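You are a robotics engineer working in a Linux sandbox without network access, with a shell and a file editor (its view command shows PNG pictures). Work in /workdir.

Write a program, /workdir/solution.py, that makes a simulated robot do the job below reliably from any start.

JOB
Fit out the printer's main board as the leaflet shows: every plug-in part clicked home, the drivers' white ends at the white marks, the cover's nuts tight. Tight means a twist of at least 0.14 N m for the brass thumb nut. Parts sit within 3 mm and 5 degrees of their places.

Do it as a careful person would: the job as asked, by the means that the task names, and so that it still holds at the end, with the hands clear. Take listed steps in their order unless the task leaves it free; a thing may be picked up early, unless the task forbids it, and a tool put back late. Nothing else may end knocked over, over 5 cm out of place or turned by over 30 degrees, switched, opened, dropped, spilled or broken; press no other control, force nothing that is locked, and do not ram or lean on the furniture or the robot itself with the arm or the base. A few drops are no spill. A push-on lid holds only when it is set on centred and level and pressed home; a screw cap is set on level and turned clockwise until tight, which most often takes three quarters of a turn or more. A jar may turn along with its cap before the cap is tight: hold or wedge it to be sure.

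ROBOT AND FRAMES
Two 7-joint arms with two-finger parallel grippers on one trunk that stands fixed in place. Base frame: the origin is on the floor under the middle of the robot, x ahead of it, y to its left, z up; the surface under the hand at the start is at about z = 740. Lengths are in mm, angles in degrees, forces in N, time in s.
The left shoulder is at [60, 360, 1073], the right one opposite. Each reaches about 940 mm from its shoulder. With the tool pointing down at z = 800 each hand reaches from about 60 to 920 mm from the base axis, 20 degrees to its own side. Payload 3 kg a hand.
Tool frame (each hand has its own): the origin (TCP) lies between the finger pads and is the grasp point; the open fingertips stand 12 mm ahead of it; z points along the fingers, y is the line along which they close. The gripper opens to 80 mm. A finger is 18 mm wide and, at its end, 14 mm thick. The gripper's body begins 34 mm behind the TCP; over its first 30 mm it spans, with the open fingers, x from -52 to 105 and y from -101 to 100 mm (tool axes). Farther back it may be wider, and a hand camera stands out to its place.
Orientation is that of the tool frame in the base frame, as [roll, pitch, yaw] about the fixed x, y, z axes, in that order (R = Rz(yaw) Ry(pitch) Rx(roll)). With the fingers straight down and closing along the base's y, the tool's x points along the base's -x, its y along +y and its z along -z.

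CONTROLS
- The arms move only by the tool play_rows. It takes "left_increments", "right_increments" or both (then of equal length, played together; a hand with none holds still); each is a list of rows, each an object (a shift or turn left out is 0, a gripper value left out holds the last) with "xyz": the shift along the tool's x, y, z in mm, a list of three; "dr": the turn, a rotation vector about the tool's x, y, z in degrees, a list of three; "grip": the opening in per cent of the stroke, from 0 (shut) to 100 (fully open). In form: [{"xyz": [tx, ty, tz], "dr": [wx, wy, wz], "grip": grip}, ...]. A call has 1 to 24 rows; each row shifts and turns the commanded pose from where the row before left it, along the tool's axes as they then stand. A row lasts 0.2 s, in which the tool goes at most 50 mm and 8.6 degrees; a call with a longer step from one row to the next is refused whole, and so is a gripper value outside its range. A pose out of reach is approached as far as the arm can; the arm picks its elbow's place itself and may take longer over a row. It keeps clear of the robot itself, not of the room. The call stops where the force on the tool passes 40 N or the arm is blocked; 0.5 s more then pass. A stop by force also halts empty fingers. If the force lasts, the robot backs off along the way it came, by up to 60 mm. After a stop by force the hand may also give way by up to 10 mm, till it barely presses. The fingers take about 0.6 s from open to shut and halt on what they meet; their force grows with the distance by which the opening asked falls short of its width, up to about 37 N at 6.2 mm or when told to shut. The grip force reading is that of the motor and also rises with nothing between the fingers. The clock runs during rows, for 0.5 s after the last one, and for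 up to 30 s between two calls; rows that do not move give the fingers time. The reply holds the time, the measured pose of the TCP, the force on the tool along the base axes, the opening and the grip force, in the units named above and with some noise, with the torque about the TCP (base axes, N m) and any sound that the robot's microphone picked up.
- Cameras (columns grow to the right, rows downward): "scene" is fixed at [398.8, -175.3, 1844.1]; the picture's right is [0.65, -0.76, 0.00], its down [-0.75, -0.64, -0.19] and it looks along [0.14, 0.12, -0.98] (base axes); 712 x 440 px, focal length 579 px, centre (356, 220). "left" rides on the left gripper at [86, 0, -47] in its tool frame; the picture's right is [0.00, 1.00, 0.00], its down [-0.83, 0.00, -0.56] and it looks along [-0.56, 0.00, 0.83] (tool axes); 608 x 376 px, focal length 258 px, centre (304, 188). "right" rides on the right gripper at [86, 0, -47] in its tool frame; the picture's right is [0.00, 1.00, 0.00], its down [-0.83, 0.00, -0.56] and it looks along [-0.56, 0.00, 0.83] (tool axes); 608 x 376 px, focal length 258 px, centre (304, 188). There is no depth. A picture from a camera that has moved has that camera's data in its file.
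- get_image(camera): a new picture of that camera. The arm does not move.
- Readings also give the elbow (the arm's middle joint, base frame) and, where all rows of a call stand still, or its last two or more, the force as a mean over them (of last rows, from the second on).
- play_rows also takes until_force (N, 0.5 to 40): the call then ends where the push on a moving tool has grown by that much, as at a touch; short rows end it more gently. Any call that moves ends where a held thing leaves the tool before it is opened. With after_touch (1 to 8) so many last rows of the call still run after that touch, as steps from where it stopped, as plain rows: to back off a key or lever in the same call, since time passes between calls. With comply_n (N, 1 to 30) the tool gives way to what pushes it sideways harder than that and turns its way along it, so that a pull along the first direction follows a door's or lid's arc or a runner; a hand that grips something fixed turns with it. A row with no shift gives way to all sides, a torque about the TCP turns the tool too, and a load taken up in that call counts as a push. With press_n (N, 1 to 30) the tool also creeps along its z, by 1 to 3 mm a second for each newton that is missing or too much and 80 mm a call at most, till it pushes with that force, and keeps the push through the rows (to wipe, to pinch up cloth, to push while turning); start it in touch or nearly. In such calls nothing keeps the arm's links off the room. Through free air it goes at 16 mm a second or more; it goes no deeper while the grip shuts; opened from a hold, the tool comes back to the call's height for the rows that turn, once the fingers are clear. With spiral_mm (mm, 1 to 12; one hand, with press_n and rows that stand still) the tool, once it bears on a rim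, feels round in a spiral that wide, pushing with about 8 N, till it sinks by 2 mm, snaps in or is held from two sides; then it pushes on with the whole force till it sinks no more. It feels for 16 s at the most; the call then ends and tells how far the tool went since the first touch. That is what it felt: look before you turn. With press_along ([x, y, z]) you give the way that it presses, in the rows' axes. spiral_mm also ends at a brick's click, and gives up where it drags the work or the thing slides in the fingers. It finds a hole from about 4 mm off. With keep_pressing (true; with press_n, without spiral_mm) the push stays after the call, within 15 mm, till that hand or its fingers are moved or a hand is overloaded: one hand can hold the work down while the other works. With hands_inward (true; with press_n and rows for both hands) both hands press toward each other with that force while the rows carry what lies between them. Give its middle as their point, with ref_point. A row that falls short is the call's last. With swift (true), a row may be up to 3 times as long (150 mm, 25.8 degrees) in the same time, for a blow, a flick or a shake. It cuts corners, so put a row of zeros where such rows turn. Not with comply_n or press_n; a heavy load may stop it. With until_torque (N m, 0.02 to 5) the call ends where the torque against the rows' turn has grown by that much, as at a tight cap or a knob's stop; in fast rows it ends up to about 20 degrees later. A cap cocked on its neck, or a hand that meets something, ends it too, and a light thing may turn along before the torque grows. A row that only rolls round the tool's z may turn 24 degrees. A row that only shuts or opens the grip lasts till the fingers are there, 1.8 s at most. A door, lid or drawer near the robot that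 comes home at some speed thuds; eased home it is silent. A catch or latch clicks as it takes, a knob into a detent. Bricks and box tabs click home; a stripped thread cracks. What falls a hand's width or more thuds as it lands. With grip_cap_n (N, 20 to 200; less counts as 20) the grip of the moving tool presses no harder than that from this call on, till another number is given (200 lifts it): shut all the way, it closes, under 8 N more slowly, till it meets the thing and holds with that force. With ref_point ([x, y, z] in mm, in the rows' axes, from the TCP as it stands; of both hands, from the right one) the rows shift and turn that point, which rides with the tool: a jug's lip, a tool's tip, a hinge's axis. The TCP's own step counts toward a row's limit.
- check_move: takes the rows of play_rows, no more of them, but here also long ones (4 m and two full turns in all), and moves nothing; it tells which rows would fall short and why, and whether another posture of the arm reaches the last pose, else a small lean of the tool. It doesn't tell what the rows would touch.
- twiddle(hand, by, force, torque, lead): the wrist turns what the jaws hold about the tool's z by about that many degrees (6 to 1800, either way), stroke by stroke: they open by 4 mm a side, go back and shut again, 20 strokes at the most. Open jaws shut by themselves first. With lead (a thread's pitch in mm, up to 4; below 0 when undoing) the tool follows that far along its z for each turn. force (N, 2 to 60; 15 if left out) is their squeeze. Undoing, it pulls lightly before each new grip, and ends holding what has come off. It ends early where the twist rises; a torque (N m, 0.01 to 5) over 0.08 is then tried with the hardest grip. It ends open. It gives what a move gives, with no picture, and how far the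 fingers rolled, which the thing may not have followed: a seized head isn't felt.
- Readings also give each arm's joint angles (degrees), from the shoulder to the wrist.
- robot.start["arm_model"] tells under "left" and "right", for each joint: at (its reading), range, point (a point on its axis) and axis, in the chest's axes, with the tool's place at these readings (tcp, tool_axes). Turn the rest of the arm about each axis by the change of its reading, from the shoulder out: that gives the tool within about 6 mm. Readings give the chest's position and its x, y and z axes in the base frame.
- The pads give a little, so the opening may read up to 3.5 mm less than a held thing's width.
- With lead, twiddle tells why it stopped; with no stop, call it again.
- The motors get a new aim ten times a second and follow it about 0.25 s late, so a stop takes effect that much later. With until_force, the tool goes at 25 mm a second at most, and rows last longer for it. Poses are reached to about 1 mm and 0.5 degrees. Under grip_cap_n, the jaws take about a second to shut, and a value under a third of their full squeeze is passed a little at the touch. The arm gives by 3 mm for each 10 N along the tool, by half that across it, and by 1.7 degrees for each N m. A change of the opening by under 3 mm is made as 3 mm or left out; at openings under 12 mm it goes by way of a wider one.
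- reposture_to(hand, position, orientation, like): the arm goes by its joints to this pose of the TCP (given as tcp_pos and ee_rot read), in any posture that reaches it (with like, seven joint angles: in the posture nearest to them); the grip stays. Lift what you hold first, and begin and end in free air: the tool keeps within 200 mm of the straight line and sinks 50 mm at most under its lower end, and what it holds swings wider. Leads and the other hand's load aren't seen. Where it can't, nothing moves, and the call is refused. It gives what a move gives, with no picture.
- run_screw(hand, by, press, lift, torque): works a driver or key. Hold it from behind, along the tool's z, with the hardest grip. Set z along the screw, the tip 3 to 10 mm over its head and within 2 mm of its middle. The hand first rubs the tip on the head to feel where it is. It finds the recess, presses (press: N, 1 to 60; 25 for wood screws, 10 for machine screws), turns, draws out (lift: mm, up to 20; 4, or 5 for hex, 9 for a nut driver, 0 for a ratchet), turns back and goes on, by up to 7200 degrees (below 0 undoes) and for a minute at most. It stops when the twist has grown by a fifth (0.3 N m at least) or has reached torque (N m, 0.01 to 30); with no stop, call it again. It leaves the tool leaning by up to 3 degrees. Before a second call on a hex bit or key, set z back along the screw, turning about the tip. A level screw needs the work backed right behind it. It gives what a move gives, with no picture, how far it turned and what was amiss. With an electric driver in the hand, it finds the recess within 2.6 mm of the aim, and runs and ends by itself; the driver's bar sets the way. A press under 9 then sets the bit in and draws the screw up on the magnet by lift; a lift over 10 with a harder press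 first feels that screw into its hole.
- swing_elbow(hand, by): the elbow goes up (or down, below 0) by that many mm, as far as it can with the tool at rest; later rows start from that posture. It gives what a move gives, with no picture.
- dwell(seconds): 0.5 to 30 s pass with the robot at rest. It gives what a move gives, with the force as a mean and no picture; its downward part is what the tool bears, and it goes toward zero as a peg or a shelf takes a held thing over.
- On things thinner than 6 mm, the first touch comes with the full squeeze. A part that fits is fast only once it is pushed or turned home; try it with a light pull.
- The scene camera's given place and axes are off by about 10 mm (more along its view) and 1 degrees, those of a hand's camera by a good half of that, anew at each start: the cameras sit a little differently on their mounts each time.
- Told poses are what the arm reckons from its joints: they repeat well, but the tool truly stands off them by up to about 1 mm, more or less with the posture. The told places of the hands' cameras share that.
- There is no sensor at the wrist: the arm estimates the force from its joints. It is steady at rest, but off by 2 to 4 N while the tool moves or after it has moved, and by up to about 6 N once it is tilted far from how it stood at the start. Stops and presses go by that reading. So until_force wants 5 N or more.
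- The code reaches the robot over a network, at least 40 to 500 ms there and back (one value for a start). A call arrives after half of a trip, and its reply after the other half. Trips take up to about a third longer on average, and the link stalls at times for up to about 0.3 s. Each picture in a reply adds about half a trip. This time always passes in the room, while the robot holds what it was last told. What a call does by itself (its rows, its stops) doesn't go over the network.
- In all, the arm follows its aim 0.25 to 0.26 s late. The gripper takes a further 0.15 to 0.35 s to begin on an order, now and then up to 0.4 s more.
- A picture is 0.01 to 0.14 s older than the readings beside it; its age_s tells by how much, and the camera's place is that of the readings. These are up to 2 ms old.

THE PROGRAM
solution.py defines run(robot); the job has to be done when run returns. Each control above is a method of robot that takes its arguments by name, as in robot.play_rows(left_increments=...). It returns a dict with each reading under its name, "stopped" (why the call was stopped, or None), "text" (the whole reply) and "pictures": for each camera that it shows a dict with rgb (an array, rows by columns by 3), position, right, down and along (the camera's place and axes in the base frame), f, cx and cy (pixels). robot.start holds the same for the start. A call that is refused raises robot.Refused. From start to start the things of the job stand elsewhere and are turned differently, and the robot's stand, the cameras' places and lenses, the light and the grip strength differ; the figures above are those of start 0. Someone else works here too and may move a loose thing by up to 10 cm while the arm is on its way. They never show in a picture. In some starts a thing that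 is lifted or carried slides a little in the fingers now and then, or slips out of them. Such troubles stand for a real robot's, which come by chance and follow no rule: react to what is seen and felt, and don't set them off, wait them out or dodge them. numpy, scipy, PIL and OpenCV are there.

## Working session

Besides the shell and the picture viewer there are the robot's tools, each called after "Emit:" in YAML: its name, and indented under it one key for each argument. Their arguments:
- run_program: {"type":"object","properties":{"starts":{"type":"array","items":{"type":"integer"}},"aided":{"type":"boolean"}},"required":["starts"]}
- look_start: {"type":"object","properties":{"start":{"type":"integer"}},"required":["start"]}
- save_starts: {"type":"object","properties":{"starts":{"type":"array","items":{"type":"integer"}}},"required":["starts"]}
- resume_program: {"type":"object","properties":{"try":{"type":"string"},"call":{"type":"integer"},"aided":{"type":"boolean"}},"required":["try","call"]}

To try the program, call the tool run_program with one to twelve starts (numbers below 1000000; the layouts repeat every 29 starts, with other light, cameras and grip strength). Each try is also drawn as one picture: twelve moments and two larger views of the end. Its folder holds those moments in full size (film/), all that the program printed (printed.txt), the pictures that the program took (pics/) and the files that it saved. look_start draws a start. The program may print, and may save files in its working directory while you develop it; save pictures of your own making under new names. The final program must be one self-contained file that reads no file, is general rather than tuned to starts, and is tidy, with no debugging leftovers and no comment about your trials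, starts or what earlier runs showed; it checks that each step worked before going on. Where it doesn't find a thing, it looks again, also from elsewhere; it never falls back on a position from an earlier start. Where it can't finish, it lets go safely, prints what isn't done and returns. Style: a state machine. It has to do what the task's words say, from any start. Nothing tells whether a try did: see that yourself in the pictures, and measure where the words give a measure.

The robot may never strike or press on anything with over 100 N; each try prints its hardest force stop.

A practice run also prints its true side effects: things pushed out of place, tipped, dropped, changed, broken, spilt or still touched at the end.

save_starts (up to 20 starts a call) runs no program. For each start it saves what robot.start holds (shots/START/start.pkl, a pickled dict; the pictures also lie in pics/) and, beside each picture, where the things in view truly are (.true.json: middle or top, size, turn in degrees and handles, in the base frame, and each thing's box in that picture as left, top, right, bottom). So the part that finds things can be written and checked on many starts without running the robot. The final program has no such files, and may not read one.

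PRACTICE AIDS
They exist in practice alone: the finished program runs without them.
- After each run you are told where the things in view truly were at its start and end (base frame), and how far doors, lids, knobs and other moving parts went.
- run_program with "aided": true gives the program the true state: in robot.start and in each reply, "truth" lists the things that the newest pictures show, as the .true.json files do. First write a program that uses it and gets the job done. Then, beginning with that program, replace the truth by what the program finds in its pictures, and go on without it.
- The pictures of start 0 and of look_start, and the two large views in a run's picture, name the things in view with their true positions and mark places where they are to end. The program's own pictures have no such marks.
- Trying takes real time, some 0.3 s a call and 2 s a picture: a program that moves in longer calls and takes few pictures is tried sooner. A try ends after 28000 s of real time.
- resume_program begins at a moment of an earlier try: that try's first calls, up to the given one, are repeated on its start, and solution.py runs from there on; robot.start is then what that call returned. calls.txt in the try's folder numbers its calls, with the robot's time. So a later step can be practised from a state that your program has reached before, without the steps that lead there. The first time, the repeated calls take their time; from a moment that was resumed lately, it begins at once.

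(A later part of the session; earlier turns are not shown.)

```bash
cd /workdir; cat src/b4_world.py src/c_arm.py
```

```text
# ---------------------------------------------------------------------------------------------
# What is known of the table
# ---------------------------------------------------------------------------------------------

class World:
    """The board with what is fitted to it, the tray, the leaflet and the loose parts."""

    def __init__(self, board, views):
        self.board = board
        self.leaflet, self.tray = find_leaflet(views, board), find_tray(views, board)
        if self.leaflet is None:
            self.leaflet = board @ shift(170, 0, -BOARD_HEIGHT) @ LEAFLET_LEAN
        self.assembly, self.parts = BOARD, []
        self.steps = STEPS      # the empty seats, step by step

    @property
    def table(self):
        return self.board[2, 3] - BOARD_HEIGHT

    def add_fitted(self, seat, place):
        self.assembly = Shape(self.assembly.prisms + moved(seat.kind.shape.prisms, place), 3.0)
        self.steps = [[other for other in step if other is not seat] for step in self.steps]

    def kinds_of(self, colour):
        """The kinds of small part of a colour that are still to be fitted."""
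        kinds = [step[0].kind for step in self.steps if step]
        return [kind for kind in kinds if kind is not COVER and (kind.colour == colour or colour == DARK and kind is DRIVER)]

    def loose(self, kind):
        return [part for part in self.parts if part.kind is kind]

    def over_board(self, points):
        return (abs(apply(inverse(self.board), points)[..., :2]) < (70, 95)).all(-1)

    def seat_under(self, part, seats):
        """The seat that a part has sunk into, and the part's pose on the board once it is home; or None."""
        for seat in seats:
            offset = inverse(self.board @ seat.place) @ part.place
            angle, period = heading(offset[:3, 0]), part.kind.period
            spin = period * round(angle / period) if period else angle
            if (seat.kind is part.kind and np.hypot(*offset[:2, 3]) < 3.0 and offset[2, 3] < seat.entry + 1.0
                    and offset[2, 2] > 0.99 and abs(angle - spin) < 8.0):
                return seat, seat.place @ turn(z=spin)
        return None

    def furniture(self):
        """The shapes and poses of all that is not a loose part."""
        things = [(self.assembly, self.board), (LEAFLET, self.leaflet), (TRAY, self.tray)]
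        return [(shape, place) for shape, place in things if place is not None]

    def obstacles(self, centre, without):
        """Points on all things round a place, but for some parts."""
        things = self.furniture() + [(part.kind.rough, part.place) for part in self.parts if part not in without]
        points = np.concatenate([apply(place, shape.points) for shape, place in things])
        distances = np.linalg.norm(points[:, :2] - centre[:2], axis=1)
        return points[distances < 50 + 5 * np.minimum(points[:, 2] - self.table, 25) + 0.5 * (points[:, 2] - self.table)]

    def floor_at(self, point):
        """The height at which a part would rest at a point."""
        levels = [self.table]
        for shape, place in self.furniture():
            for prism in shape.prisms if shape is not LEAFLET else ():
                local = apply(inverse(place), point)[:2]
                if np.ptp(prism.outline, axis=0).min() > 90 and (abs(local) < prism.outline.max(0)).all():
                    levels.append(place[2, 3] + prism.high)
        return max(levels)

    def ceiling_at(self, points):
        """The height up to which a part may lie at some points."""
        near_board = (abs(apply(inverse(self.board), points)[..., :2]) < (80, 105)).all(-1)
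        return np.where(near_board, self.board[2, 3] + max(prism.high for prism in self.assembly.prisms if prism.colour != ANY) + 20,
                        self.table + 30)

    def before_leaflet(self, point):
        """How far a point of the table lies in front of the leaflet's foot."""
        return (self.leaflet[:2, 3] - point[..., :2]) @ unit(self.leaflet[:2, 0])

    def in_work_area(self, points):
        beside = apply(inverse(self.leaflet), points)[..., 1] > 220
        across = points[..., 1] - self.board[1, 3]
        return (beside | (self.before_leaflet(points) > 2)) & (across > -480) & (across < 590)

    def unexplained(self, views, parts):
        """Copies of views without the evidence that the board and some loose parts account for."""
        views = [view.copy() for view in views]
        for view in views:
            view.tell_greens_apart(self.board)
            view.explain(self.assembly.prisms[len(PLATES):], self.board)
            for part in parts:
                view.cover_up(part)
        return views

    def take_in(self, views, middle):
        """Replaces what is known of the small parts round a point by what close views show there."""
        def in_sight(part):
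            return (abs(part.centre - middle)[:2] < 122).all() and all(view.clear[view.cells(part.centre)] for view in views)

        sure = [part for part in self.parts if part.kind is COVER
                or part.fit and in_sight(part) and share_of(part.kind.shape, part.place, views) > 0.8 * max(part.share, 0.7)]
        found = list(filter(in_sight, find_small_parts(self.unexplained(views, sure), middle[:2] - 130, (260, 260), self, True)))
        self.parts = found + [part for part in self.parts if part in sure or not (
            in_sight(part) or any(apart(part.centre, other.centre) < 10 for other in found))]

    def find_again(self, expected, views):
        """The part that close views show where one was expected, exactly placed; or None."""
        if expected.kind is COVER:
            cover = find_cover(views, expected.centre[:2] - 130, (260, 260), self)
            self.parts = [part for part in self.parts if part.kind is not COVER] + [cover] * bool(cover)
            return cover if cover and apart(cover.centre, expected.centre) < 30 else None
        rough = min((part for part in self.parts if part.kind.colour == expected.kind.colour),
                    key=lambda part: apart(part.centre, expected.centre), default=None)
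        rough = rough if rough and apart(rough.centre, expected.centre) < 30 else None
        self.parts = [part for part in self.parts if part is not rough]
        views = self.unexplained(views, [part for part in self.parts if part.fit or part.share > 0.7])
        exact = rough and examine(rough, views, self)
        if exact and exact.share < 0.3:
            exact = None
        sunk = None if expected.fit else self.find_sunk(expected, views)
        if sunk and (not exact or exact.share < 0.6 and apart(exact.centre, sunk.centre) < 15):
            exact = sunk
        self.parts += [exact] if exact else []
        return exact

    def find_sunk(self, expected, views):
        """A part that may stand in an empty socket near where it was expected, though of the same colour; or None."""
        for seat in itertools.chain(*self.steps):
            if seat.kind is expected.kind and apart((self.board @ seat.place)[:3, 3], expected.centre) < 14:
                part = find_fitted(seat.kind, self.board @ seat.place, views)
                return part if part.share > -0.15 and part.fit > 0.25 else None
        return None

    def survey(self, views):
        """Finds all loose parts anew."""
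        corner = np.array([280.0, self.board[1, 3] - 490])
        size = (720, 1100)
        cover = find_cover(views, corner, size, self) if any(self.steps[:-1]) else None
        self.parts = [cover] if cover else []
        self.parts += find_small_parts(self.unexplained(views, self.parts), corner, size, self, False)


# ---------------------------------------------------------------------------------------------
# The arms
# ---------------------------------------------------------------------------------------------

STROKE = 80.0
UPPER_ARM, FOREARM, WRIST_OFFSET, HAND_LENGTH = 326.6, 392.8, 88.0, 210.4
FOREARM_CRANK = np.radians(12.1)
ROLL_MIDDLE, ROLL_RANGE = -45.0, 164.0
THREAD_PITCH = 0.8
# From the shoulder, ahead, outward and up: where the upper arm stands upright, and where the hand rests.
UPRIGHT_AT, REST_AT = (460.0, 110.0, -120.0), (560.0, 140.0, -120.0)
REST_JOINTS = [-15.0, 15.0, 0.0, 120.0, 0.0, 45.0, -15.0]


def grip_row(opening):
    return {"grip": float(np.clip(100.0 * opening / STROKE, 0, 100))}


class Arm:
    """One arm with its gripper and camera. It keeps track of the pose that it was last told."""

    def __init__(self, robot, side):
        self.robot, self.side = robot, side
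        self.outward = 1.0 if side == "left" else -1.0
        self.reply = robot.start
        self.aim = self.tool
        self.shoulder = np.array(robot.start["arm_model"][side]["point"][0]) + robot.start["chest position"]
        picture = robot.start["pictures"][side]
        axes = Rotation.from_matrix(np.array([picture["right"], picture["down"], picture["along"]]).T)
        self.mount = self.told_mount = inverse(self.tool) @ pose(axes.as_matrix(), picture["position"])
        self.board = None       # the board's pose as this arm reckons it
        self.snapped = False    # whether something was heard to click home

    @property
    def tool(self):
        rotation = Rotation.from_euler("xyz", self.reply[self.side + "_ee_rot"], degrees=True)
        return pose(rotation.as_matrix(), self.reply[self.side + "_tcp_pos"])

    @property
    def gap(self):
        return self.reply[self.side + "_finger_gap"]

    @property
    def joints(self):
        return np.array(self.reply[self.side + "_joint angles"])

    @property
    def wound_up(self):
        """Whether the shoulder has turned far from its plain posture."""
        return abs(self.joints[2]) > 65.0

    @property
    def cramped(self):
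        """Whether a joint is at or near its stop."""
        return abs(self.joints[[0, 2, 4]]).max() > 145.0 or self.said("out of reach")

    def said(self, words):
        return words in self.reply["text"]

    def from_shoulder(self, offset):
        return hand_pose(self.shoulder + np.multiply(offset, (1.0, self.outward, 1.0)))

    def posture(self, tool):
        """The stretch from shoulder to wrist, the wrist's bend and its roll, with the elbow up."""
        along = tool[:3, 2]
        hinge = unit(np.cross(UP, tool[:3, 3] - self.shoulder))
        for _ in range(3):
            offset = unit(np.cross(along, hinge))
            span = tool[:3, 3] - HAND_LENGTH * along - WRIST_OFFSET * offset - self.shoulder
            stretch = np.linalg.norm(span)
            cosine = np.clip((FOREARM ** 2 + stretch ** 2 - UPPER_ARM ** 2) / (2 * FOREARM * stretch), -1, 1)
            droop = np.arccos(cosine) - np.arcsin(span[2] / stretch) + FOREARM_CRANK
            forearm = unit(span * [1, 1, 0]) * np.cos(droop) - UP * np.sin(droop)
            hinge = np.cross(forearm, along) + 0.1 * hinge
            hinge = unit(hinge) * np.sign(hinge @ np.cross(UP, span))
        bend = np.degrees(np.arctan2(np.cross(forearm, along) @ hinge, forearm @ along))
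        roll = np.degrees(np.arctan2(offset @ tool[:3, 1], -offset @ tool[:3, 0]))
        return stretch, bend, wrap(-ROLL_MIDDLE * self.outward - roll)

    def slack(self, tool):
        """How far a pose lies within the arm's reach; below zero it is not to be used."""
        stretch, bend, roll = self.posture(tool)
        return min(708.0 - stretch, stretch - 235.0, 3 * (bend + 12.0), 3 * (ROLL_RANGE - 14.0 - abs(roll)))

    def free_yaw(self, tool):
        """The tool's yaw, counted such that no way between two values passes the wrist's stop."""
        middle = heading(tool[:3, 3] - self.shoulder) + ROLL_MIDDLE * self.outward
        return middle + wrap(yaw_of(tool) - middle)

    def stations(self, start, goal, step):
        """The poses on the way to a goal, one for each row."""
        yaws, pitches = (self.free_yaw(start), self.free_yaw(goal)), (pitch_of(start), pitch_of(goal))
        way = goal[:3, 3] - start[:3, 3]
        angle = np.hypot(yaws[1] - yaws[0], pitches[1] - pitches[0])
        count = int(max(1, np.ceil(np.linalg.norm(way) / step), np.ceil(angle / 7.0)))
        return [hand_pose(start[:3, 3] + way * k / count, np.interp(k, (0, count), yaws), np.interp(k, (0, count), pitches))
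                for k in range(1, count)] + [goal]

    def play(self, rows, **options):
        """Plays rows and tells whether they all ran."""
        self.reply = self.robot.play_rows(**{self.side + "_increments": rows}, **options)
        for row in rows:
            self.aim = self.aim @ nudge([*row.get("xyz", (0, 0, 0)), *row.get("dr", (0, 0, 0))])
        self.snapped |= self.said("snap") or self.said("click")
        done = not self.reply["stopped"] and not self.said("out of reach")
        if not done or "press_n" in options or np.linalg.norm(self.aim[:3, 3] - self.tool[:3, 3]) > 2.5:
            self.aim = self.tool
        return done

    def move(self, *goals, step=45.0, opening=None, **options):
        """Goes through the given poses, with a short rest at each, and takes an opening (mm) at the first."""
        rows, start = [], self.aim
        for goal in goals:
            stations = self.stations(start, goal, step)
            changes = [inverse(one) @ other for one, other in zip([start] + stations, stations)]
            if not rows or not np.allclose(start, goal, atol=1e-3):
                rows += [{"xyz": change[:3, 3].tolist(), "dr": rotation_vector(change).tolist()} for change in changes]
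                rows.append({} if opening is None else grip_row(opening))
            start, opening = goal, None
        return all(self.play(rows[k:k + 24], **options) for k in range(0, len(rows), 24))

    def rise(self, height, step=25.0):
        return self.move(shift(z=height) @ self.aim, step=step)

    def reach(self, goal, **options):
        """Goes to a pose, and makes up for what the arm then misses it by."""
        done = self.move(goal, step=20.0, **options)
        for _ in range(2):
            miss = goal[:3, 3] - self.tool[:3, 3]
            if done and np.linalg.norm(miss) > 0.6:
                done = self.move(shift(*0.8 * miss) @ self.aim)
        return done

    def press(self, force, along, **options):
        """Pushes along a direction of the tool."""
        self.play([{}] * 6, press_n=force, press_along=along.tolist(), **options)

    def twiddle(self, angle, squeeze, torque):
        """Turns a nut between the fingers and tells whether the twist rose to a torque."""
        self.reply = self.robot.twiddle(hand=self.side, by=angle, force=squeeze, torque=torque, lead=THREAD_PITCH)
        self.aim = self.tool
        return self.said("rose to the torque")

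    def unwind(self):
        """Rolls the wrist away from its stop."""
        roll = self.joints[6] - ROLL_MIDDLE
        count = int(max(0.0, abs(roll) - 100.0) / 20.0)
        if count:
            self.play([{"dr": [0.0, 0.0, float(20.0 * self.outward * np.sign(roll))]}] * count)

    def straighten(self):
        """From where the upper arm can stand upright: raises the elbow and goes to rest in the plain posture."""
        rest = self.from_shoulder(REST_AT)
        try:
            self.reply = self.robot.swing_elbow(hand=self.side, by=300)
            self.reply = self.robot.reposture_to(hand=self.side, position=rest[:3, 3].tolist(),
                                                 orientation=[180.0, 0.0, 180.0], like=REST_JOINTS)
        except self.robot.Refused:
            self.move(rest)
        self.aim = self.tool

    def grip(self, opening):
        self.play([grip_row(opening)])

    def look(self):
        return View(self, self.robot.get_image(camera=self.side)["pictures"][self.side])

    def viewpoint(self, target, yaw, pitch, distance):
        """The tool pose that has a point in the middle of the picture, at a given distance."""
        sight = hand_pose((0, 0, 0), yaw, pitch) @ self.mount
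        return hand_pose(np.asarray(target) - sight[:3, 3] - distance * sight[:3, 2], yaw, pitch)
```

```bash
cd /workdir; cat src/d_plan.py
```

```text
# ---------------------------------------------------------------------------------------------
# Planning: where the hand has room, and how a part gets to its seat
# ---------------------------------------------------------------------------------------------

FINGERTIP = 12.3
LEAST_ROOM = 1.0
CLEAR_HEIGHT = 95.0
RELEASE = 7.0
# Boxes round a finger (y from its pad) and round the rest of the hand (y from its middle), low and high corner.
FINGER_BOXES = np.array([[(-9.2, 0, -5), (9.2, 14.3, FINGERTIP)], [(-10, 0, -14), (10, 21, -5)],
                         [(-11, 4, -34), (11, 27, -14)]])
BODY_BOXES = np.array([[(-23, 0, -103), (23, 105, -32)], [(-55, 0, -83), (0, 20, -40)], [(0, 0, -95), (111, 20, -42)],
                       [(-55, 0, -160), (55, 105, -100)], [(-70, 0, -270), (70, 70, -150)]], float)

# A grasp: the tool's pose, the opening on the way there, the width of the part and its pose in the tool's frame.
Grasp = namedtuple("Grasp", "arm tool opening width held")
# A plan: a grasp, and whether the part then goes to its seat, to the other hand or down at a free spot.
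Plan = namedtuple("Plan", "part grasp way cost")
Way = enum.Enum("Way", "TO_SEAT TO_OTHER_HAND ASIDE")


def hand_boxes(opening, width):
    """The boxes of a hand whose fingers close from an opening to a width."""
    return np.concatenate([FINGER_BOXES + [(0, width / 2, 0), (0, opening / 2, 0)], BODY_BOXES])


def room(tool, boxes, points, rises=(0, 7, 16, 30, 50)):
    """The least distance from points to the hand, at a pose and straight above it."""
    least = 20.0
    for rise in rises:
        local = apply(inverse(shift(z=rise) @ tool), points)
        local[:, 1] = abs(local[:, 1])
        for low, high in boxes:
            near = local[((local > low - least) & (local < high + least)).all(1)]
            if len(near):
                least = min(least, np.linalg.norm(np.maximum(np.maximum(low - near, near - high), 0), axis=1).min())
        if least < LEAST_ROOM:
            break
    return least


def lowest(tool, boxes):
    """The height of the lowest corner of boxes that ride with the tool."""
    return tool[2, 3] + (boxes * tool[2, :3]).min(1).sum(1).min()


def taker_hold(kind, held):
    """The pose, in a part's frame, of the hand that takes it by its top from one that holds it by its foot."""
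    turns = [shift(z=kind.split + FINGERTIP + 1.0) @ turn(x=180) @ turn(z=angle) for angle in range(0, 360, 90)]
    spin = turn(z=heading(held[1, :2]) - 90.0) if not kind.period else np.eye(4)
    return min((spin @ option for option in turns), key=lambda option: option[:3, 1] @ held[1, :3])


def ready_to_fit(kind, held):
    """Whether a part that is held in a given way can go to its seat like that."""
    square = kind is COVER or not kind.period or abs(held[1, 1]) > 0.9
    grip = apply(held, (0, 0, kind.hold))
    return square and held[2, 2] < -0.99 and (abs(grip[::2]) < ((2.5, 3.0) if kind is NUT else (4.5, 6.5))).all()


class Planner:
    def __init__(self, world, arms):
        self.world, self.arms = world, arms

    def other(self, arm):
        return next(other for other in self.arms if other is not arm)

    def route(self, arm, goal, load):
        """Poses that lead to a goal over all that is on the table, clear of the leaflet and within reach."""
        boxes = hand_boxes(STROKE, 0)
        if load:
            corners = apply(load.place, load.kind.shape.corners)
            boxes = np.concatenate([boxes, [(corners.min(0), corners.max(0))]])
        start, end = (shift(z=max(0.0, self.world.table + CLEAR_HEIGHT - lowest(tool, boxes))) @ tool
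                      for tool in (arm.aim, goal))
        leaflet = apply(self.world.leaflet, LEAFLET.points)

        def margin(tool):
            return min(arm.slack(tool) + 15.0, room(tool, boxes, leaflet, (0,)), 15.0)

        def drawn_in(tool, radius):
            inward = (arm.shoulder - tool[:3, 3]) * (1, 1, 0)
            return shift(*unit(inward) * max(0.0, np.linalg.norm(inward) - radius)) @ tool

        routes, enough = [], min(margin(start), margin(end)) - 0.5
        for radius in (1000, 760, 700, 640, 580, 520, 460):
            way = [start, drawn_in(start, radius), drawn_in(end, radius), end]
            tools = itertools.chain(*(arm.stations(one, other, 30.0) for one, other in zip(way, way[1:])))
            routes.append((min(map(margin, tools)), way + [goal]))
            if routes[-1][0] >= enough:
                break
        return max(routes, key=lambda route: route[0])[1]

    def viewpoints(self, arm, part):
        """Two poses side by side from which a hand's camera sees a part well, or None."""
        world, best = self.world, (np.inf, None)
        foot = np.r_[part.centre[:2], world.table]
        points, boxes = world.obstacles(foot, []), hand_boxes(STROKE, 0)
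        corners = apply(inverse(world.board) @ part.place, part.kind.rough.corners[::2]) + UP
        height = 150 if part.kind is COVER else 108 + world.floor_at(foot) - world.table
        for swing, pitch, beyond in itertools.product((0, -30, 30, -60, 60, -90, 90), (0, -20), (30, -5, -45, -90)):
            yaw = heading(foot - arm.shoulder) + swing
            tools = [hand_pose(apply(hand_pose(foot, yaw), (-beyond, side, -height)), yaw, pitch) for side in (-55, 55)]
            cost = abs(swing) / 90 - pitch / 20 + abs(beyond - (-45 if part.kind is COVER else 30)) / 100
            if cost < best[0] and min(arm.slack(tool) for tool in tools) > 0:
                eyes = [(inverse(world.board) @ tool @ arm.mount)[:3, 3] for tool in tools]
                cost += 3 * sum(1 - world.assembly.open_to(corners, eye).mean() for eye in eyes)
                if cost < best[0] and min(room(tool, boxes, points, (0,)) for tool in tools) > 8:
                    best = (cost, tools)
        return best[1] and sorted(best[1], key=lambda tool: apart(tool[:3, 3], arm.aim[:3, 3]))

    def fitting(self, arm, kind, held, seats):
        """A seat for a part that is held in a given way and the part's pose on the board, or None."""
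        turns = [turn(z=angle) for angle in range(0, 360, kind.period or 15)]
        options = []
        for seat, spin in itertools.product(seats, turns):
            tool = arm.board @ seat.place @ spin @ inverse(held)
            slack = min(arm.slack(tool), arm.slack(shift(z=70) @ tool))
            over_board = -unit(seat.place[:2, 3]) @ (inverse(arm.board) @ tool)[:2, 0] * (not kind.period)
            if slack > 0:
                options.append((-min(slack, 90) / 60 - over_board - arm.outward * seat.place[1, 3] / 200, seat, spin, tool))
        width, points = kind.size[:2] @ abs(held[1, :2]) if kind.period else kind.size[1], self.world.obstacles(arm.board[:3, 3], [])
        for _, seat, spin, tool in sorted(options, key=lambda option: option[0]):
            if room(tool, hand_boxes(width + RELEASE, width), points, (0, 15)) > LEAST_ROOM:
                return seat, seat.place @ spin
        return None

    def grasp(self, arm, part, stance, tool, width, points):
        """The grasp at a tool pose, opened as far as there is room, with that room; or None."""
        if min(arm.slack(tool), arm.slack(shift(z=70) @ tool)) < 0 or lowest(tool, BODY_BOXES) < self.world.table:
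            return None
        if room(tool, BODY_BOXES, apply(stance, part.kind.rough.points), (0,)) < LEAST_ROOM:
            return None
        for side in (6.0, 4.0, 2.5, 1.6):
            space = room(tool, hand_boxes(width + 2 * side, width), points)
            if space > max(LEAST_ROOM, 0.6 * side):
                return Grasp(arm, tool, width + 2 * side, width, inverse(tool) @ stance), min(space, side)
        return None

    @staticmethod
    def top_grasps(part):
        """The stances, tool poses and widths that hold a standing part: as for fitting or, inverted, by its foot."""
        kind = part.kind
        hold = shift(z=kind.hold) @ turn(y=180) if part.upright else shift(z=kind.split - 1.0 - FINGERTIP)
        angles = (0, 90) if kind is COVER else (0, 180) if kind is DRIVER else (0,)
        for stance, angle in itertools.product(part.stances(), angles):
            yield stance, squared(stance @ turn(z=angle) @ hold), kind.size[0 if angle % 180 else 1]

    @staticmethod
    def side_grasps(part):
        """The stances, tool poses and widths that hold a lying part by its foot, with the camera on that side."""
        for stance in part.stances():
            point = apply(stance, (0, 0, part.kind.split - 10.0))
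            height = max(part.bottom + 0.6, part.centre[2] - 6.0) + FINGERTIP
            tool = hand_pose((*point[:2], height), heading(stance[:3, 2]))
            yield stance, tool, part.kind.size @ abs(tool[:3, 1] @ stance[:3, :3])

    def onward(self, part, seats, arms):
        """The best plan that takes a part on without first moving it to a free spot, or None."""
        level, lean = part.levelled()
        if lean > 3.0 or part.kind is not seats[0].kind:
            return None
        points, plans = self.world.obstacles(part.centre, [part]), []
        options = list(self.side_grasps(level) if abs(level.place[2, 2]) < 0.5 else self.top_grasps(level))
        for arm in arms:
            fitter, way = (arm, Way.TO_SEAT) if part.upright else (self.other(arm), Way.TO_OTHER_HAND)
            known = {}
            for stance, tool, width in sorted(options, key=lambda option: -min(arm.slack(option[1]), 90)):
                grasp, space = self.grasp(arm, part, stance, tool, width, points) or (None, 0)
                if not grasp:
                    continue
                held = grasp.held if part.upright else inverse(taker_hold(part.kind, grasp.held))
                key = tuple(np.round(held[1, :3]))
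                if key not in known:
                    known[key] = self.fitting(fitter, part.kind, held, seats)
                if known[key] or not part.upright and not ready_to_fit(part.kind, held):
                    plans.append(Plan(part, grasp, way, 6 - space + apart(arm.shoulder, part.centre) / 300))
                    if space >= 6:
                        break
        return min(plans, key=lambda plan: plan.cost, default=None)

    def any_grasps(self, part, points, arms):
        """Every way of picking a part up with its cost, the plainest first."""
        kind, closings = part.kind, {}
        middle = apply(part.place, (0, 0, kind.size[2] / 2))
        low = part.bottom + (max(kind.hold - 15.0, 2.0) if part.upright else 0.6)
        heights = (max(low, part.centre[2] - 7.0), max(low, part.centre[2] - 2.0) + 1.5)
        for askew, stance, axis, sign in itertools.product((0, 22, -22), part.stances(), range(3), (1, -1)):
            if abs(stance[2, axis]) < 0.6:
                yaw = (heading(sign * stance[:3, axis]) - 90 + askew) % 360
                closings.setdefault(yaw // 15, (abs(askew) / 3 + 4 * abs(stance[2, axis]), stance, yaw))
        options = [(cost + abs(pitch) / 15 + abs(slide) / 4 + (height > heights[0]) + apart(arm.shoulder, middle) / 300,
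                    arm, stance, yaw, pitch, slide, height)
                   for (cost, stance, yaw), arm, pitch, slide, height in itertools.product(
                       closings.values(), arms, (0, 14, -14, 27, -27, 40, -40), (0, 4, -4, 8, -8, 15, -15), heights)]
        for cost, arm, stance, yaw, pitch, slide, height in sorted(options, key=lambda option: option[0]):
            length, width, _ = abs(turn(z=-yaw) @ stance)[:3, :3] @ kind.size
            if abs(slide) < length / 2 + 2:
                tool = hand_pose(apply(hand_pose(middle, yaw), (slide, 0, 0)), yaw, pitch) @ shift(z=-5.0)
                tool = shift(z=height - lowest(tool, FINGER_BOXES[:1])) @ tool
                found = self.grasp(arm, part, stance, tool, width, points)
                if found:
                    yield found[0], cost + 6 - found[1]

    def aside(self, part, arms):
        """The best plan that moves a part to a free spot, or None."""
        grasps = itertools.islice(self.any_grasps(part, self.world.obstacles(part.centre, [part]), arms), 12)
        return min((Plan(part, grasp, Way.ASIDE, cost) for grasp, cost in grasps), key=lambda plan: plan.cost, default=None)

    def can_be_picked(self, part, points):
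        return next(self.any_grasps(part, points, self.arms), None) is not None

    def in_the_way(self, parts):
        """The loose parts that keep the hand from one of the given ones."""
        return [other for part in parts for other in self.world.parts
                if other is not part and apart(other.centre, part.centre) < 130
                and self.can_be_picked(part, self.world.obstacles(part.centre, [part, other]))]

    def shut_in_by(self, seat):
        """The loose parts that the hand could not get at once a seat is filled."""
        fitted = apply(self.world.board @ seat.place, seat.kind.rough.points)
        return [part for part in self.world.parts if part.kind is not seat.kind and apart(part.centre, fitted.mean(0)) < 220
                and not self.can_be_picked(part, np.r_[self.world.obstacles(part.centre, [part]), fitted])]

    def choose(self, seats, seen, arm):
        """The next move towards filling some seats, or None. A part that an arm has just seen comes first."""
        def onward(part, arms):
            return self.onward(part, seats, arms)

        def choices():
            strays = [part for part in self.world.parts if self.world.over_board(part.centre)]
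            yield strays, onward
            yield strays, self.aside
            yield self.shut_in_by(seats[0]) if seats[0].kind is COVER else [], self.aside
            yield self.world.loose(seats[0].kind), onward
            yield self.world.loose(seats[0].kind), self.aside
            yield self.in_the_way(self.world.loose(seats[0].kind)), self.aside

        for parts, planning in choices():
            plan = planning(seen, [arm]) if seen in parts else None
            plan = plan or min(filter(None, (planning(part, self.arms) for part in parts)),
                               key=lambda plan: plan.cost, default=None)
            if plan:
                return plan
        return None

    def spot(self, arm, load, seats):
        """The tool pose that sets a held part down in the open, best such that it can go on from there; or None."""
        world, fallback = self.world, None
        pitch = min(range(-40, 46), key=lambda pitch: abs(pitch) / 50
                    + Part(load.kind, hand_pose((0, 0, 0), 0, pitch) @ load.place).levelled()[1])
        boxes = hand_boxes(arm.gap + 12, arm.gap)
        need = 150 if load.kind is COVER else 50
        sites = itertools.product(world.board[0, 3] - np.arange(130, 330, 35), world.board[1, 3] + np.arange(-350, 400, 50))
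        for site in sorted(sites, key=lambda site: apart(site, (480, 0)))[:70]:
            points = world.obstacles(np.array(site), [])
            if site[0] < 330 or np.linalg.norm(points[:, :2] - site, axis=1).min(initial=np.inf) < need:
                continue
            for yaw in sorted(range(0, 360, 20), key=lambda yaw: abs(wrap(yaw - yaw_of(arm.aim)))):
                tool = hand_pose((*site, 0), yaw, pitch)
                low = min(Part(load.kind, tool @ load.place).bottom, lowest(tool, boxes) - 0.3)
                tool = shift(z=world.table + 0.3 - low) @ tool
                if min(arm.slack(tool), arm.slack(shift(z=70) @ tool)) < 10 or room(tool, boxes, points) < 5:
                    continue
                fallback = tool if fallback is None else fallback
                part = Part(load.kind, tool @ load.place).on_floor(world.table)
                if not seats or load.kind is not seats[0].kind or self.onward(part, seats, self.arms):
                    return tool
        return fallback
```

```bash
cd /workdir; cat src/e_job.py; cat dev/drops.py dev/build.sh
```

```text
# ---------------------------------------------------------------------------------------------
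# The job
# ---------------------------------------------------------------------------------------------

State = enum.Enum("State", "CALIBRATE SURVEY CHOOSE LOOK PICK HAND_OVER SET_DOWN AIM INSERT SCREW CHECK SEARCH FINISH END")

# Sets of overview pictures: the camera's shift ahead and outward, its height and the hand's yaw outward.
OVERVIEWS = [(0, 0, 1060, 0), (40, -110, 990, -30), (-30, 70, 1010, 20), (-60, -150, 960, -70)]
# Pictures of the board for calibration: the hand's yaw outward, its pitch and the camera's distance.
BOARD_VIEWS = [(45, 0, 190), (0, 0, 190), (0, 30, 200), (-45, 30, 190), (-45, -15, 170), (-70, 0, 150), (-90, 15, 170),
               (-90, -15, 170), (-135, 0, 190), (-165, 0, 190)]
MEETING = (470.0, 0.0, 900.0)
ABOVE = 45.0
PLUG_FORCE, LIGHT_FORCE = 25.0, 10.0
LIGHT_SQUEEZE, HARD_SQUEEZE = 15.0, 60.0
SNUG_TORQUE, FINAL_TORQUES = 0.1, (0.2, 0.2, 0.18, 0.16, 0.15)
MOST_TRIES, MOST_SURVEYS = 24, 5


class Job:
    """The state machine. One arm works at a time; each state's method returns the next state."""

    def __init__(self, robot):
        self.robot = robot
        self.arms = [Arm(robot, side) for side in ("left", "right")]
        self.arm = self.arms[1]
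        self.world = self.planner = None
        self.part, self.views, self.plan = None, [], None    # the part in question, its close pictures, its plan
        self.load = None                                     # the held part, in the tool's frame
        self.seat, self.place = None, None                   # where it is going, and its pose there on the board
        self.doubted = False                                 # whether the last pick was broken off over a picture
        self.tight = False                                   # whether the last nut took its torque
        self.tries = self.surveys = 0                        # since a part was last fitted

    def run(self):
        state = State.CALIBRATE
        while state is not State.END:
            try:
                state = getattr(self, state.name.lower())()
            except self.robot.Refused as refusal:
                print("A move was refused:", refusal)
                state = State.END if state is State.FINISH else State.FINISH
        for step in filter(None, self.world.steps if self.world else STEPS):
            print(f"Not done: {len(step)} x {step[0].kind.name}")

    # ----- Helpers

    @property
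    def seats(self):
        """The empty seats of the leaflet's current step."""
        return next(filter(None, self.world.steps), [])

    @property
    def holding(self):
        return self.arm.gap > 2.5 and not self.arm.said("left the tool")

    def follow_route(self, goal, opening):
        way = self.planner.route(self.arm, goal, self.load) if self.planner else [goal]
        return self.arm.move(*way, opening=opening)

    def travel(self, goal, opening=None):
        """Takes the working hand to a pose and tells whether it got there. An ill-placed arm is straightened."""
        if self.arm.wound_up and not self.load and apart(self.arm.aim[:3, 3], goal[:3, 3]) > 150:
            self.park()
        arrived = self.follow_route(goal, opening)
        if self.arm.cramped and not self.arm.reply["stopped"]:
            self.park()
            arrived = self.follow_route(goal, opening)
        return arrived

    def park(self):
        if self.follow_route(self.arm.from_shoulder(UPRIGHT_AT), None if self.load else STROKE) or self.arm.cramped:
            self.arm.straighten()

    def use(self, arm):
        """Parks the working arm if another is to work, and goes by that arm's reckoning of the board."""
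        if arm is not self.arm:
            self.park()
        self.arm = arm
        if self.world:
            self.world.board = arm.board

    def release(self):
        self.arm.grip(self.arm.gap + RELEASE + 1.0)
        self.arm.rise(ABOVE)
        self.load = None

    def overviews(self):
        """Pictures of the whole table from both hands, from other places than the last time."""
        ahead, outward, height, yaw = OVERVIEWS[self.surveys % len(OVERVIEWS)]
        self.surveys += 1
        views = []
        for arm in self.arms:
            self.use(arm)
            for x, y in ((430, 360), (630, 360), (630, 90), (430, 90)):
                sight = hand_pose((0, 0, 0), yaw * arm.outward, 18)
                tool = shift(*((x + ahead, (y + outward) * arm.outward, height) - (sight @ arm.mount)[:3, 3])) @ sight
                if arm.slack(tool) > 0:
                    self.travel(tool, STROKE)
                    views.append(arm.look())
        return views

    def board_views(self, board):
        """Close pictures of the board from many sides, with the fingers at two openings."""
        arm, views = self.arm, []
        points = self.planner.world.obstacles(board[:3, 3], [])
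        for yaw, pitch, distance in BOARD_VIEWS:
            tool = arm.viewpoint(apply(board, (-10, 0, 0)), yaw * arm.outward, pitch, distance)
            if arm.slack(tool) > 0 and tool[2, 3] > board[2, 3] + 69 and room(tool, hand_boxes(STROKE, 0), points, (0,)) > 6:
                self.travel(tool, (STROKE, 30.0)[len(views) % 2])
                views.append(arm.look())
        return views

    def close_views(self, part):
        views = []
        for tool in self.planner.viewpoints(self.arm, part) or ():
            self.travel(tool, STROKE)
            views.append(self.arm.look())
        return views

    def suspect(self, seat):
        """Notes that a part may have fallen into a seat, so that it gets a close look."""
        self.world.parts.append(Part(seat.kind, self.world.board @ seat.place))

    def tool_over_seat(self, height):
        """The tool pose that has the held part at a height over its seat."""
        return squared(self.world.board @ shift(z=height) @ self.place @ inverse(self.load.place))

    def height_over_seat(self):
        return (inverse(self.world.board) @ self.arm.tool @ self.load.place)[2, 3] - self.place[2, 3]

    # ----- States

    def calibrate(self):
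        """Finds the board, corrects both cameras and finds everything else."""
        if self.surveys >= MOST_SURVEYS:
            return State.FINISH
        views = self.overviews()
        for arm in self.arms:
            calibrate_on_pads(arm, [view for view in views if view.arm is arm])
        board = find_board(views)
        if board is None:
            return State.CALIBRATE
        self.planner = Planner(World(board, views), self.arms)
        for arm in reversed(self.arms):
            self.use(arm)
            arm.board, fit = calibrate_on_board(arm, self.board_views(board), board)
            if fit < 0.45:
                return State.CALIBRATE
        self.world = self.planner.world = World(self.arm.board, views)
        self.world.survey(views)
        return State.CHOOSE

    def survey(self):
        if self.surveys >= MOST_SURVEYS:
            return State.FINISH
        self.part = None
        self.world.survey(self.overviews())
        seat = self.seats[self.surveys % len(self.seats)]
        if len(self.world.loose(seat.kind)) < len(self.seats):
            self.suspect(seat)
        return State.CHOOSE

    def choose(self):
        """Decides on the next part and its way. It is picked only right after a close look by the same hand."""
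        self.tries += 1
        if not self.seats or self.tries > MOST_TRIES:
            return State.FINISH
        kind = self.seats[0].kind
        known = self.world.loose(kind)
        if len(known) < len(self.seats) and not self.surveys:
            return State.SURVEY
        self.plan = self.planner.choose(self.seats, self.part, self.arm)
        if self.plan and self.plan.part is self.part and self.plan.grasp.arm is self.arm:
            return State.PICK
        if self.plan:
            self.part = self.plan.part
            self.use(self.plan.grasp.arm)
            return State.LOOK
        alike = [part for part in self.world.parts if part.kind.colour == kind.colour and not part.fit]
        if not alike:
            return State.SURVEY
        self.part = min(alike, key=lambda part: (part.kind is not kind, part.share))
        self.use(min(self.arms, key=lambda arm: apart(arm.shoulder, self.part.centre)))
        return State.LOOK

    def look(self):
        """Takes two close pictures of a part and its surroundings."""
        world, expected = self.world, self.part
        if not self.planner.viewpoints(self.arm, expected):
            self.use(self.planner.other(self.arm))
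        self.part, self.views = None, self.close_views(expected)
        if not self.views:
            return State.SURVEY
        world.take_in(self.views, expected.centre)
        self.part = world.find_again(expected, self.views)
        return State.CHOOSE

    def pick(self):
        """Makes sure from just above that the part is still there, grips it and lifts it."""
        arm, part, grasp = self.arm, self.part, self.plan.grasp
        if not self.travel(shift(z=ABOVE) @ grasp.tool, grasp.opening):
            return State.LOOK
        view, arm.snapped = arm.look(), False
        self.doubted = not self.doubted and share_of(part.kind.shape, part.place, [view]) < 0.15
        if self.doubted:
            return State.LOOK
        seen = settle(part, self.views + [view], self.world.floor_at(part.centre))
        change = seen.place @ inverse(part.place)
        tool = shift(*(seen.centre - part.centre)) @ turned(grasp.tool, rotation_vector(change)[2])
        top = apply(seen.place, part.kind.shape.corners)[:, 2].max()
        drop = np.clip(top + 4.0 - lowest(tool, FINGER_BOXES[:1]), 5.0, ABOVE)
        if arm.reach(shift(z=drop) @ tool):
            arm.move(shift(z=-drop) @ arm.aim, until_force=10)
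        if arm.tool[2, 3] < tool[2, 3] + 2.5:
            arm.grip(0.0)
            if part.kind.size.min() - 3.5 < arm.gap < grasp.width + 2.0 and arm.gap > 0.6 * grasp.width:
                self.load = gripped(part.kind, inverse(arm.tool) @ change @ grasp.tool @ grasp.held)
                self.world.parts.remove(part)
                self.part, sunk = None, self.world.seat_under(seen, self.seats)
                if sunk:
                    self.seat, self.place = sunk
                    return State.INSERT
                arm.rise(ABOVE, step=15.0)
                onward = {Way.TO_SEAT: State.AIM, Way.TO_OTHER_HAND: State.HAND_OVER, Way.ASIDE: State.SET_DOWN}
                return onward[self.plan.way] if self.holding else State.SEARCH
            arm.grip(grasp.opening)
        arm.rise(ABOVE)
        return State.LOOK

    def hand_over(self):
        """Offers the top of a part to the other hand, which looks at it and takes it."""
        giver, taker, kind = self.arm, self.planner.other(self.arm), self.load.kind
        hold = taker_hold(kind, self.load.place)
        spread_angle = np.degrees(np.arccos(np.clip((self.load.place @ hold)[2, 2], -1, 1)))
        meeting = hand_pose(MEETING + UP * max(0.0, spread_angle - 100.0), -90.0 * giver.outward, -spread_angle / 2)
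        arrived = self.travel(meeting)
        if not (arrived and self.holding):
            return State.SET_DOWN if self.holding else State.SEARCH
        offered = Part(kind, taker.board @ inverse(giver.board) @ giver.tool @ self.load.place)
        width, views = giver.gap + 1.0, []
        for backs in ((140.0, 60.0), (25.0,)):
            arrived = arrived and taker.move(*(squared(offered.place @ hold @ shift(z=-back)) for back in backs),
                                             opening=width + 12.0)
            views.append(taker.look())
            offered = find_offered(offered, views, giver)
        goal = squared(offered.place @ hold)
        if arrived and offered.share > 0.2 and taker.reach(goal @ shift(z=-14.0)):
            taker.move(taker.aim @ shift(z=14.0), until_force=8)
            taker.grip(0.0)
        taken = width - 7.0 < taker.gap < width + 3.0
        if taken:
            self.load = gripped(kind, inverse(taker.tool) @ offered.place)
        keeper, leaver = (taker, giver) if taken else (giver, taker)
        leaver.grip(width + 12.0)
        leaver.move(leaver.aim @ shift(z=-25.0), leaver.aim @ shift(z=-140.0), step=30.0)
        self.arm, load, self.load = leaver, self.load, None
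        self.use(keeper)
        self.load = load
        return State.SEARCH if not self.holding else State.AIM if taken else State.SET_DOWN

    def set_down(self):
        """Puts the held part down at a free spot."""
        arm, load = self.arm, self.load
        for _ in range(3):
            spot = self.planner.spot(arm, load, self.seats)
            if spot is None:
                return State.FINISH
            if self.travel(shift(z=20.0) @ spot) and self.holding:
                arm.move(spot, until_force=7)
            if not self.holding:
                return State.SEARCH
            self.world.parts.append(Part(load.kind, spot @ load.place).on_floor(self.world.table))
            if arm.tool[2, 3] < spot[2, 3] + 10.0:
                self.release()
                return State.CHOOSE
        return State.FINISH

    def aim(self):
        """Brings the held part over its seat, sees how it sits in the hand and lowers it till it touches."""
        arm, kind = self.arm, self.load.kind
        self.tries += 1
        fitting = ready_to_fit(kind, self.load.place) and self.planner.fitting(arm, kind, self.load.place, self.seats)
        if not fitting or self.tries > MOST_TRIES:
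            return State.SET_DOWN
        self.seat, self.place = fitting
        self.world.board = arm.board
        arrived = self.travel(self.tool_over_seat(self.seat.entry + 14.0))
        if not (arrived and self.holding):
            return State.SET_DOWN if self.holding else State.SEARCH
        view, arm.snapped = arm.look(), False
        self.load = find_in_hand(self.load, view)
        self.world.board = find_board_again(self.world, view, self.load)
        if not ready_to_fit(kind, self.load.place):
            return State.SET_DOWN
        if arm.reach(self.tool_over_seat(self.seat.entry + 3.5), until_force=8):
            arm.move(shift(z=-self.seat.entry - 6.0) @ arm.aim, until_force=7)
        if self.holding and self.height_over_seat() > self.seat.entry + 4.0:
            self.suspect(self.seat)
            return State.SET_DOWN
        return State.INSERT if self.holding else State.SEARCH

    def insert(self):
        """Pushes the held part into its socket or on to its post, feeling for it if need be."""
        arm, kind = self.arm, self.load.kind
        force, down = PLUG_FORCE if kind in PLUG_INS else LIGHT_FORCE, -self.load.place[:3, 2]

        def home():
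            if kind is NUT:
                return arm.said("held from two sides")
            return arm.snapped if kind in PLUG_INS else self.height_over_seat() < 4.0

        if kind in PLUG_INS or kind is not NUT and not home():
            arm.press(force, down)
        if self.holding and not home():
            arm.press(force, down, spiral_mm=4)
        if self.holding and not home() and arm.move(shift(z=30.0) @ arm.tool, until_force=20):
            return State.AIM if self.holding else State.SEARCH
        return State.SEARCH if not self.holding else State.SCREW if kind is NUT else State.CHECK

    def screw(self):
        """Runs a nut down its post with a light grip and tightens it with the hardest."""
        arm, over_post = self.arm, apply(self.world.board @ self.place, (0, 0, NUT.hold + 1.0))

        def twist(angle, squeeze, torque):
            rose = arm.twiddle(angle, squeeze, torque)
            arm.reach(hand_pose(over_post, yaw_of(arm.tool)))
            return rose

        self.load = None
        for _ in range(4):
            if twist(800, LIGHT_SQUEEZE, SNUG_TORQUE):
                break
        self.tight = any(twist(300, HARD_SQUEEZE, torque) for torque in FINAL_TORQUES)
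        arm.rise(ABOVE)
        arm.unwind()
        return State.CHECK

    def check(self):
        """Lets go of a fitted part and sees whether it sits in its place, in doubt from further sides."""
        kind, seated = self.seat.kind, self.world.board @ self.place

        def in_place(part):
            return part.share > 0.2 and part.fit > 0.2 and abs(part.place[2, 3] - seated[2, 3]) < 2.5

        if self.load:
            self.release()
        self.views = [self.arm.look()]
        part = find_fitted(kind, seated, self.views)
        if not in_place(part):
            self.views += self.close_views(part)
            part = find_fitted(kind, seated, self.views)
        self.world.board = self.arm.board
        if in_place(part):
            if kind is NUT and not self.tight:
                print("Not done: a nut is on its post, but not known to be tight")
            self.world.add_fitted(self.seat, self.place)
            self.tries = self.surveys = 0
            return State.CHOOSE
        self.part = part
        if part.share > 0.4 and part.fit > 0.3:
            self.world.parts.append(part)
            return State.CHOOSE
        return State.LOOK

    def search(self):
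        """Looks for a part that has left the fingers, first where that happened."""
        lost = Part(self.load.kind, self.arm.tool @ self.load.place)
        self.part, self.load, self.surveys = lost.on_floor(self.world.floor_at(lost.centre)), None, 0
        return State.LOOK

    def finish(self):
        """Puts down what is still held and takes both hands out of the way."""
        if self.load:
            self.arm.move(at_height(self.arm.aim, self.world.table + FINGERTIP), until_force=7)
            self.release()
        self.park()
        return State.END


def run(robot):
    Job(robot).run()


# ======== development only: lets go of parts on the way, to practise the recovery ========
_DROP = {'driver': .3, 'relay': .5, 'blue fuse': .5, 'red fuse': .5, 'terminal block': .5, 'sleeve': .35, 'cover': .75, 'nut': .35}
_run0 = run
def run(robot):
    rng = np.random.default_rng(int(abs(robot.start['left_tcp_pos'][0]) * 1000 + abs(robot.start['right_tcp_pos'][1]) * 77 + robot.start['pictures']['left']['f'] * 1000))
    S = {'armed': False, 'count': {}}
    aim0, play0 = Job.aim, Arm.play
    def aim(self):
        k = self.load.kind.name; key = (k, len(self.seats))
        S['armed'] = rng.random() < _DROP.get(k, 0) and S['count'].get(key, 0) < 2
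        if S['armed']: S['count'][key] = S['count'].get(key, 0) + 1
        r = aim0(self); S['armed'] = False
        return r
    def play(self, rows, **options):
        if not (S['armed'] and len(rows) >= 4 and not options): return play0(self, rows, **options)
        S['armed'] = False
        n = len(rows); k = int(rng.integers(max(0, n - 7), n)) if rng.random() < .85 else int(rng.integers(0, n))
        rows = [dict(r) for r in rows[:k + 2]]; rows[k].update(grip_row(self.gap + 8))
        play0(self, rows); play0(self, [{}]); play0(self, [grip_row(0)])
        if self.gap < 2.5: self.reply = dict(self.reply, text=self.reply['text'] + '\nthe held thing left the tool', stopped='lost')
        self.aim = self.tool
        return False
    Job.aim, Arm.play = aim, play
    _run0(robot)
#!/bin/bash
# build.sh [dev [extra]]
cd /workdir
cat src/*.py > solution.py
if [ "$1" = dev ]; then cat dev/logwrap.py dev/devrun.py $2 >> solution.py; fi
python -m pyflakes solution.py 2>/dev/null || python -c "import ast;ast.parse(open('solution.py').read())"
```

```bash
cd /workdir; cat dev/tlook.py dev/cases.py; cat tmp/cal.py; ls cases | head -50; ls runs 2>/dev/null | tail; ls
```

```text
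"""tlook.py PATTERN [hard|all|names...]: reruns the close looks offline"""
import sys; sys.path.insert(0,'/workdir/dev')
from cases import *
from multiprocessing import Pool
def err(p,truth):
    T=[t for t in truth if NAMES[t['name']] is p.kind]
    if not T: return 99,99,None
    t=min(T,key=lambda t:np.linalg.norm(t['centre']-bbox_centre(p))); a=abs(tilt(p)-t['tilt'])
    if p.kind is SLEEVE: a=min(a,abs(180-tilt(p)-t['tilt']))
    if p.kind.period and t['tilt']<20: a=max(a,abs(wrap((yaw_true(p)-t['yaw'])*360/p.kind.period))*p.kind.period/360)
    return np.linalg.norm(t['centre']-bbox_centre(p)),a,t
def one(c):
    t0=time.process_time(); w=world_c(c); views=[unpack(d) for d in c['views']]; e=Part(KINDS[c['expected'][0]],c['expected'][1])
    w.take_in(views,e.centre); p=w.find_again(e,views); msg=[]; bad=False
    fitted=[apply(w.board@s.place,s.kind.middle) for st,l in zip(STEPS,w.steps) for s in st if not any(s is o for o in l)]
    T=[t for t in c['truth'] if not any(apart(t['centre'],f)<4 and abs(t['centre'][2]-f[2])<9 for f in fitted)]
    near=[t for t in T if apart(t['centre'],e.centre)<100 and all(v.clear[v.cells(np.array(t['centre']))] for v in views) and (t['name']!='fan cover' or e.kind is COVER)]
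    for t in near:
        if not any(q.kind.colour==NAMES[t['name']].colour and apart(bbox_centre(q),t['centre'])<9 for q in w.parts): msg.append('MISSED %s %s t%d'%(t['name'],t['centre'],t['tilt'])); bad=True
    for q in w.parts:
        if q.score and not any(apart(bbox_centre(q),t['centre'])<14 for t in T): msg.append('FALSE %s %s s%.2f'%(q.kind.name,q.centre.round(),q.share)); bad=True
    im=None
    if p:
        d,a,t=err(p,T); msg.insert(0,'%s d%.1f a%.0f t%s s%.2f f%.2f'%(p.kind.name,d,a,t and t['tilt'],p.share,p.fit)); bad|=d>2 or a>6
        v=views[0]; px=v.pixels(p.centre).astype(int); h=110 if p.kind is COVER else 45
        im=overlay(v,[(p.kind.shape,p.place)],2,[px[0]-h,px[1]-h,px[0]+h,px[1]+h]).resize((180,180))
    return c['name'],bad,time.process_time()-t0,msg,im
def hard(c):
    e=c['expected'][1][:3,3]
    return c['after']=='search' or any(apart(t['centre'],e)<35 and (t['tilt']>5 and 'fuse' not in t['name'] and 'sleeve' not in t['name'] or t['foot_top_z'][0]>750) for t in c['truth'])
if __name__=='__main__':
    mode=sys.argv[2:]; C=[];seen=set()
    for c in load_cases(sys.argv[1]):
        if c['state']!='look' or len(c['views'])<2: continue
        if mode==['hard'] or mode==['easy']:
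            key=(c['name'].split(':')[0],c['expected'][0],tuple(np.round(c['expected'][1][:2,3]/12)))
            if hard(c)!=(mode==['hard']) or key in seen: continue
            seen.add(key)
        elif c['name'] not in mode: continue
        C.append(c)
    with Pool(2) as P: res=P.map(one,C,1)
    B=[r for r in res if r[1] or mode[0] not in('hard','easy')]
    for n,bad,t,msg,im in B: print(n,'%.0fs'%t,'; '.join(msg)[:200])
    print(len(res),'cases',sum(r[1] for r in res),'bad; cpu mean %.1f max %.1f'%(np.mean([r[2] for r in res]),max(r[2] for r in res)))
    pickle.dump([r[:4] for r in res],open('/workdir/tmp/tlook.pkl','wb'))
    B=[r for r in B if r[4]][:28]
    if B: mont([r[4] for r in B],7,'/workdir/tmp/a.png',[r[0] for r in B])
"""cases.py RUN...: collects the looks at parts that are not standing on the table"""
import sys,glob,pickle,os; sys.path.insert(0,'/workdir/dev')
from vis import *
def pack(v): return dict(png=cv2.imencode('.png',v.rgb.astype('uint8'))[1],tool=v.tool,gap=v.gap,mount=v.arm.mount,f=v.focal,c=v.centre)
def unpack(d):
    class A: pass
    a=A(); a.tool,a.gap,a.mount=d['tool'],d['gap'],d['mount']
    return View(a,dict(rgb=cv2.imdecode(d['png'],1),f=d['f'],cx=d['c'][0]+.5,cy=d['c'][1]+.5))
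def load_cases(pat='*'):
    return [c for f in sorted(glob.glob(f'/workdir/cases/{pat}.pkl')) for c in pickle.load(open(f,'rb'))]
def world_c(c):
    w=world_of(c['r'])
    w.assembly=BOARD; left=w.steps; w.steps=STEPS
    for st,l in zip(STEPS,left):
        for s in st:
            if not any(s is o for o in l): w.add_fitted(s,s.place)
    return w
if __name__=='__main__':
    os.makedirs('/workdir/cases',exist_ok=True)
    for run in sys.argv[1:]:
        for d in sorted(glob.glob(f'/workdir/runs/{run}_start*')):
            R=replay(d); out=[]; seen=[]
            for i,r in enumerate(R):
                if r['state'] not in('look','survey') or not r['views']: continue
                truth={(t['name'],tuple(t['centre'])):t for v in r['views'] for t in v.truth or [] if t['name'] in NAMES and 'centre' in t}
                out.append(dict(name=d.split('/')[-1]+':%d'%r['n'],state=r['state'],after=R[i-1]['state'],expected=r['part'] and (r['part'].kind.name,r['part'].place),
                    r={k:r[k] for k in('board','furniture','parts','steps')}|{'prisms':None},views=[pack(v) for v in r['views']],truth=list(truth.values())))
            pickle.dump(out,open('/workdir/cases/'+d.split('/')[-1]+'.pkl','wb'))
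import sys; sys.path.insert(0,'/workdir/dev')
from vis import *
R=replay('runs/024_start18'); r=R[0]; final=[a.mount.copy() for a in r['arms']]
for a,m in zip(r['arms'],r['mounts']): a.mount=m
def d(a,f): x=inverse(f)@a.mount; return x[:3,3].round(1),rotation_vector(x).round(2)
vs=r['views'][:8]
for a,f in zip(r['arms'],final):
    print(a.side,'told',*d(a,f)); calibrate_on_pads(a,[v for v in vs if v.arm is a]); print('  pads',*d(a,f))
b=find_board(vs); print(b.round(1))
a=r['arms'][1]; bv=r['views'][8:]
ims=[overlay(v,[(BOARD,b)],1,[0,0,608,376]).resize((440,272)) for v in (vs[2],vs[6],bv[1])]
b2,fit=calibrate_on_board(a,bv,b); print(b2.round(1),fit,*d(a,final[1]))
mont(ims,3,'tmp/a.png')
023_start10.pkl
023_start11.pkl
023_start12.pkl
023_start13.pkl
023_start4.pkl
023_start5.pkl
023_start6.pkl
023_start7.pkl
023_start8.pkl
023_start9.pkl
024_start14.pkl
024_start15.pkl
024_start16.pkl
024_start17.pkl
024_start18.pkl
024_start19.pkl
023_start6
023_start7
023_start8
023_start9
024_start14
024_start15
024_start16
024_start17
024_start18
024_start19
cases
dev
pics
runs
shots
solution.py
src
src_023
start0
tmp
```

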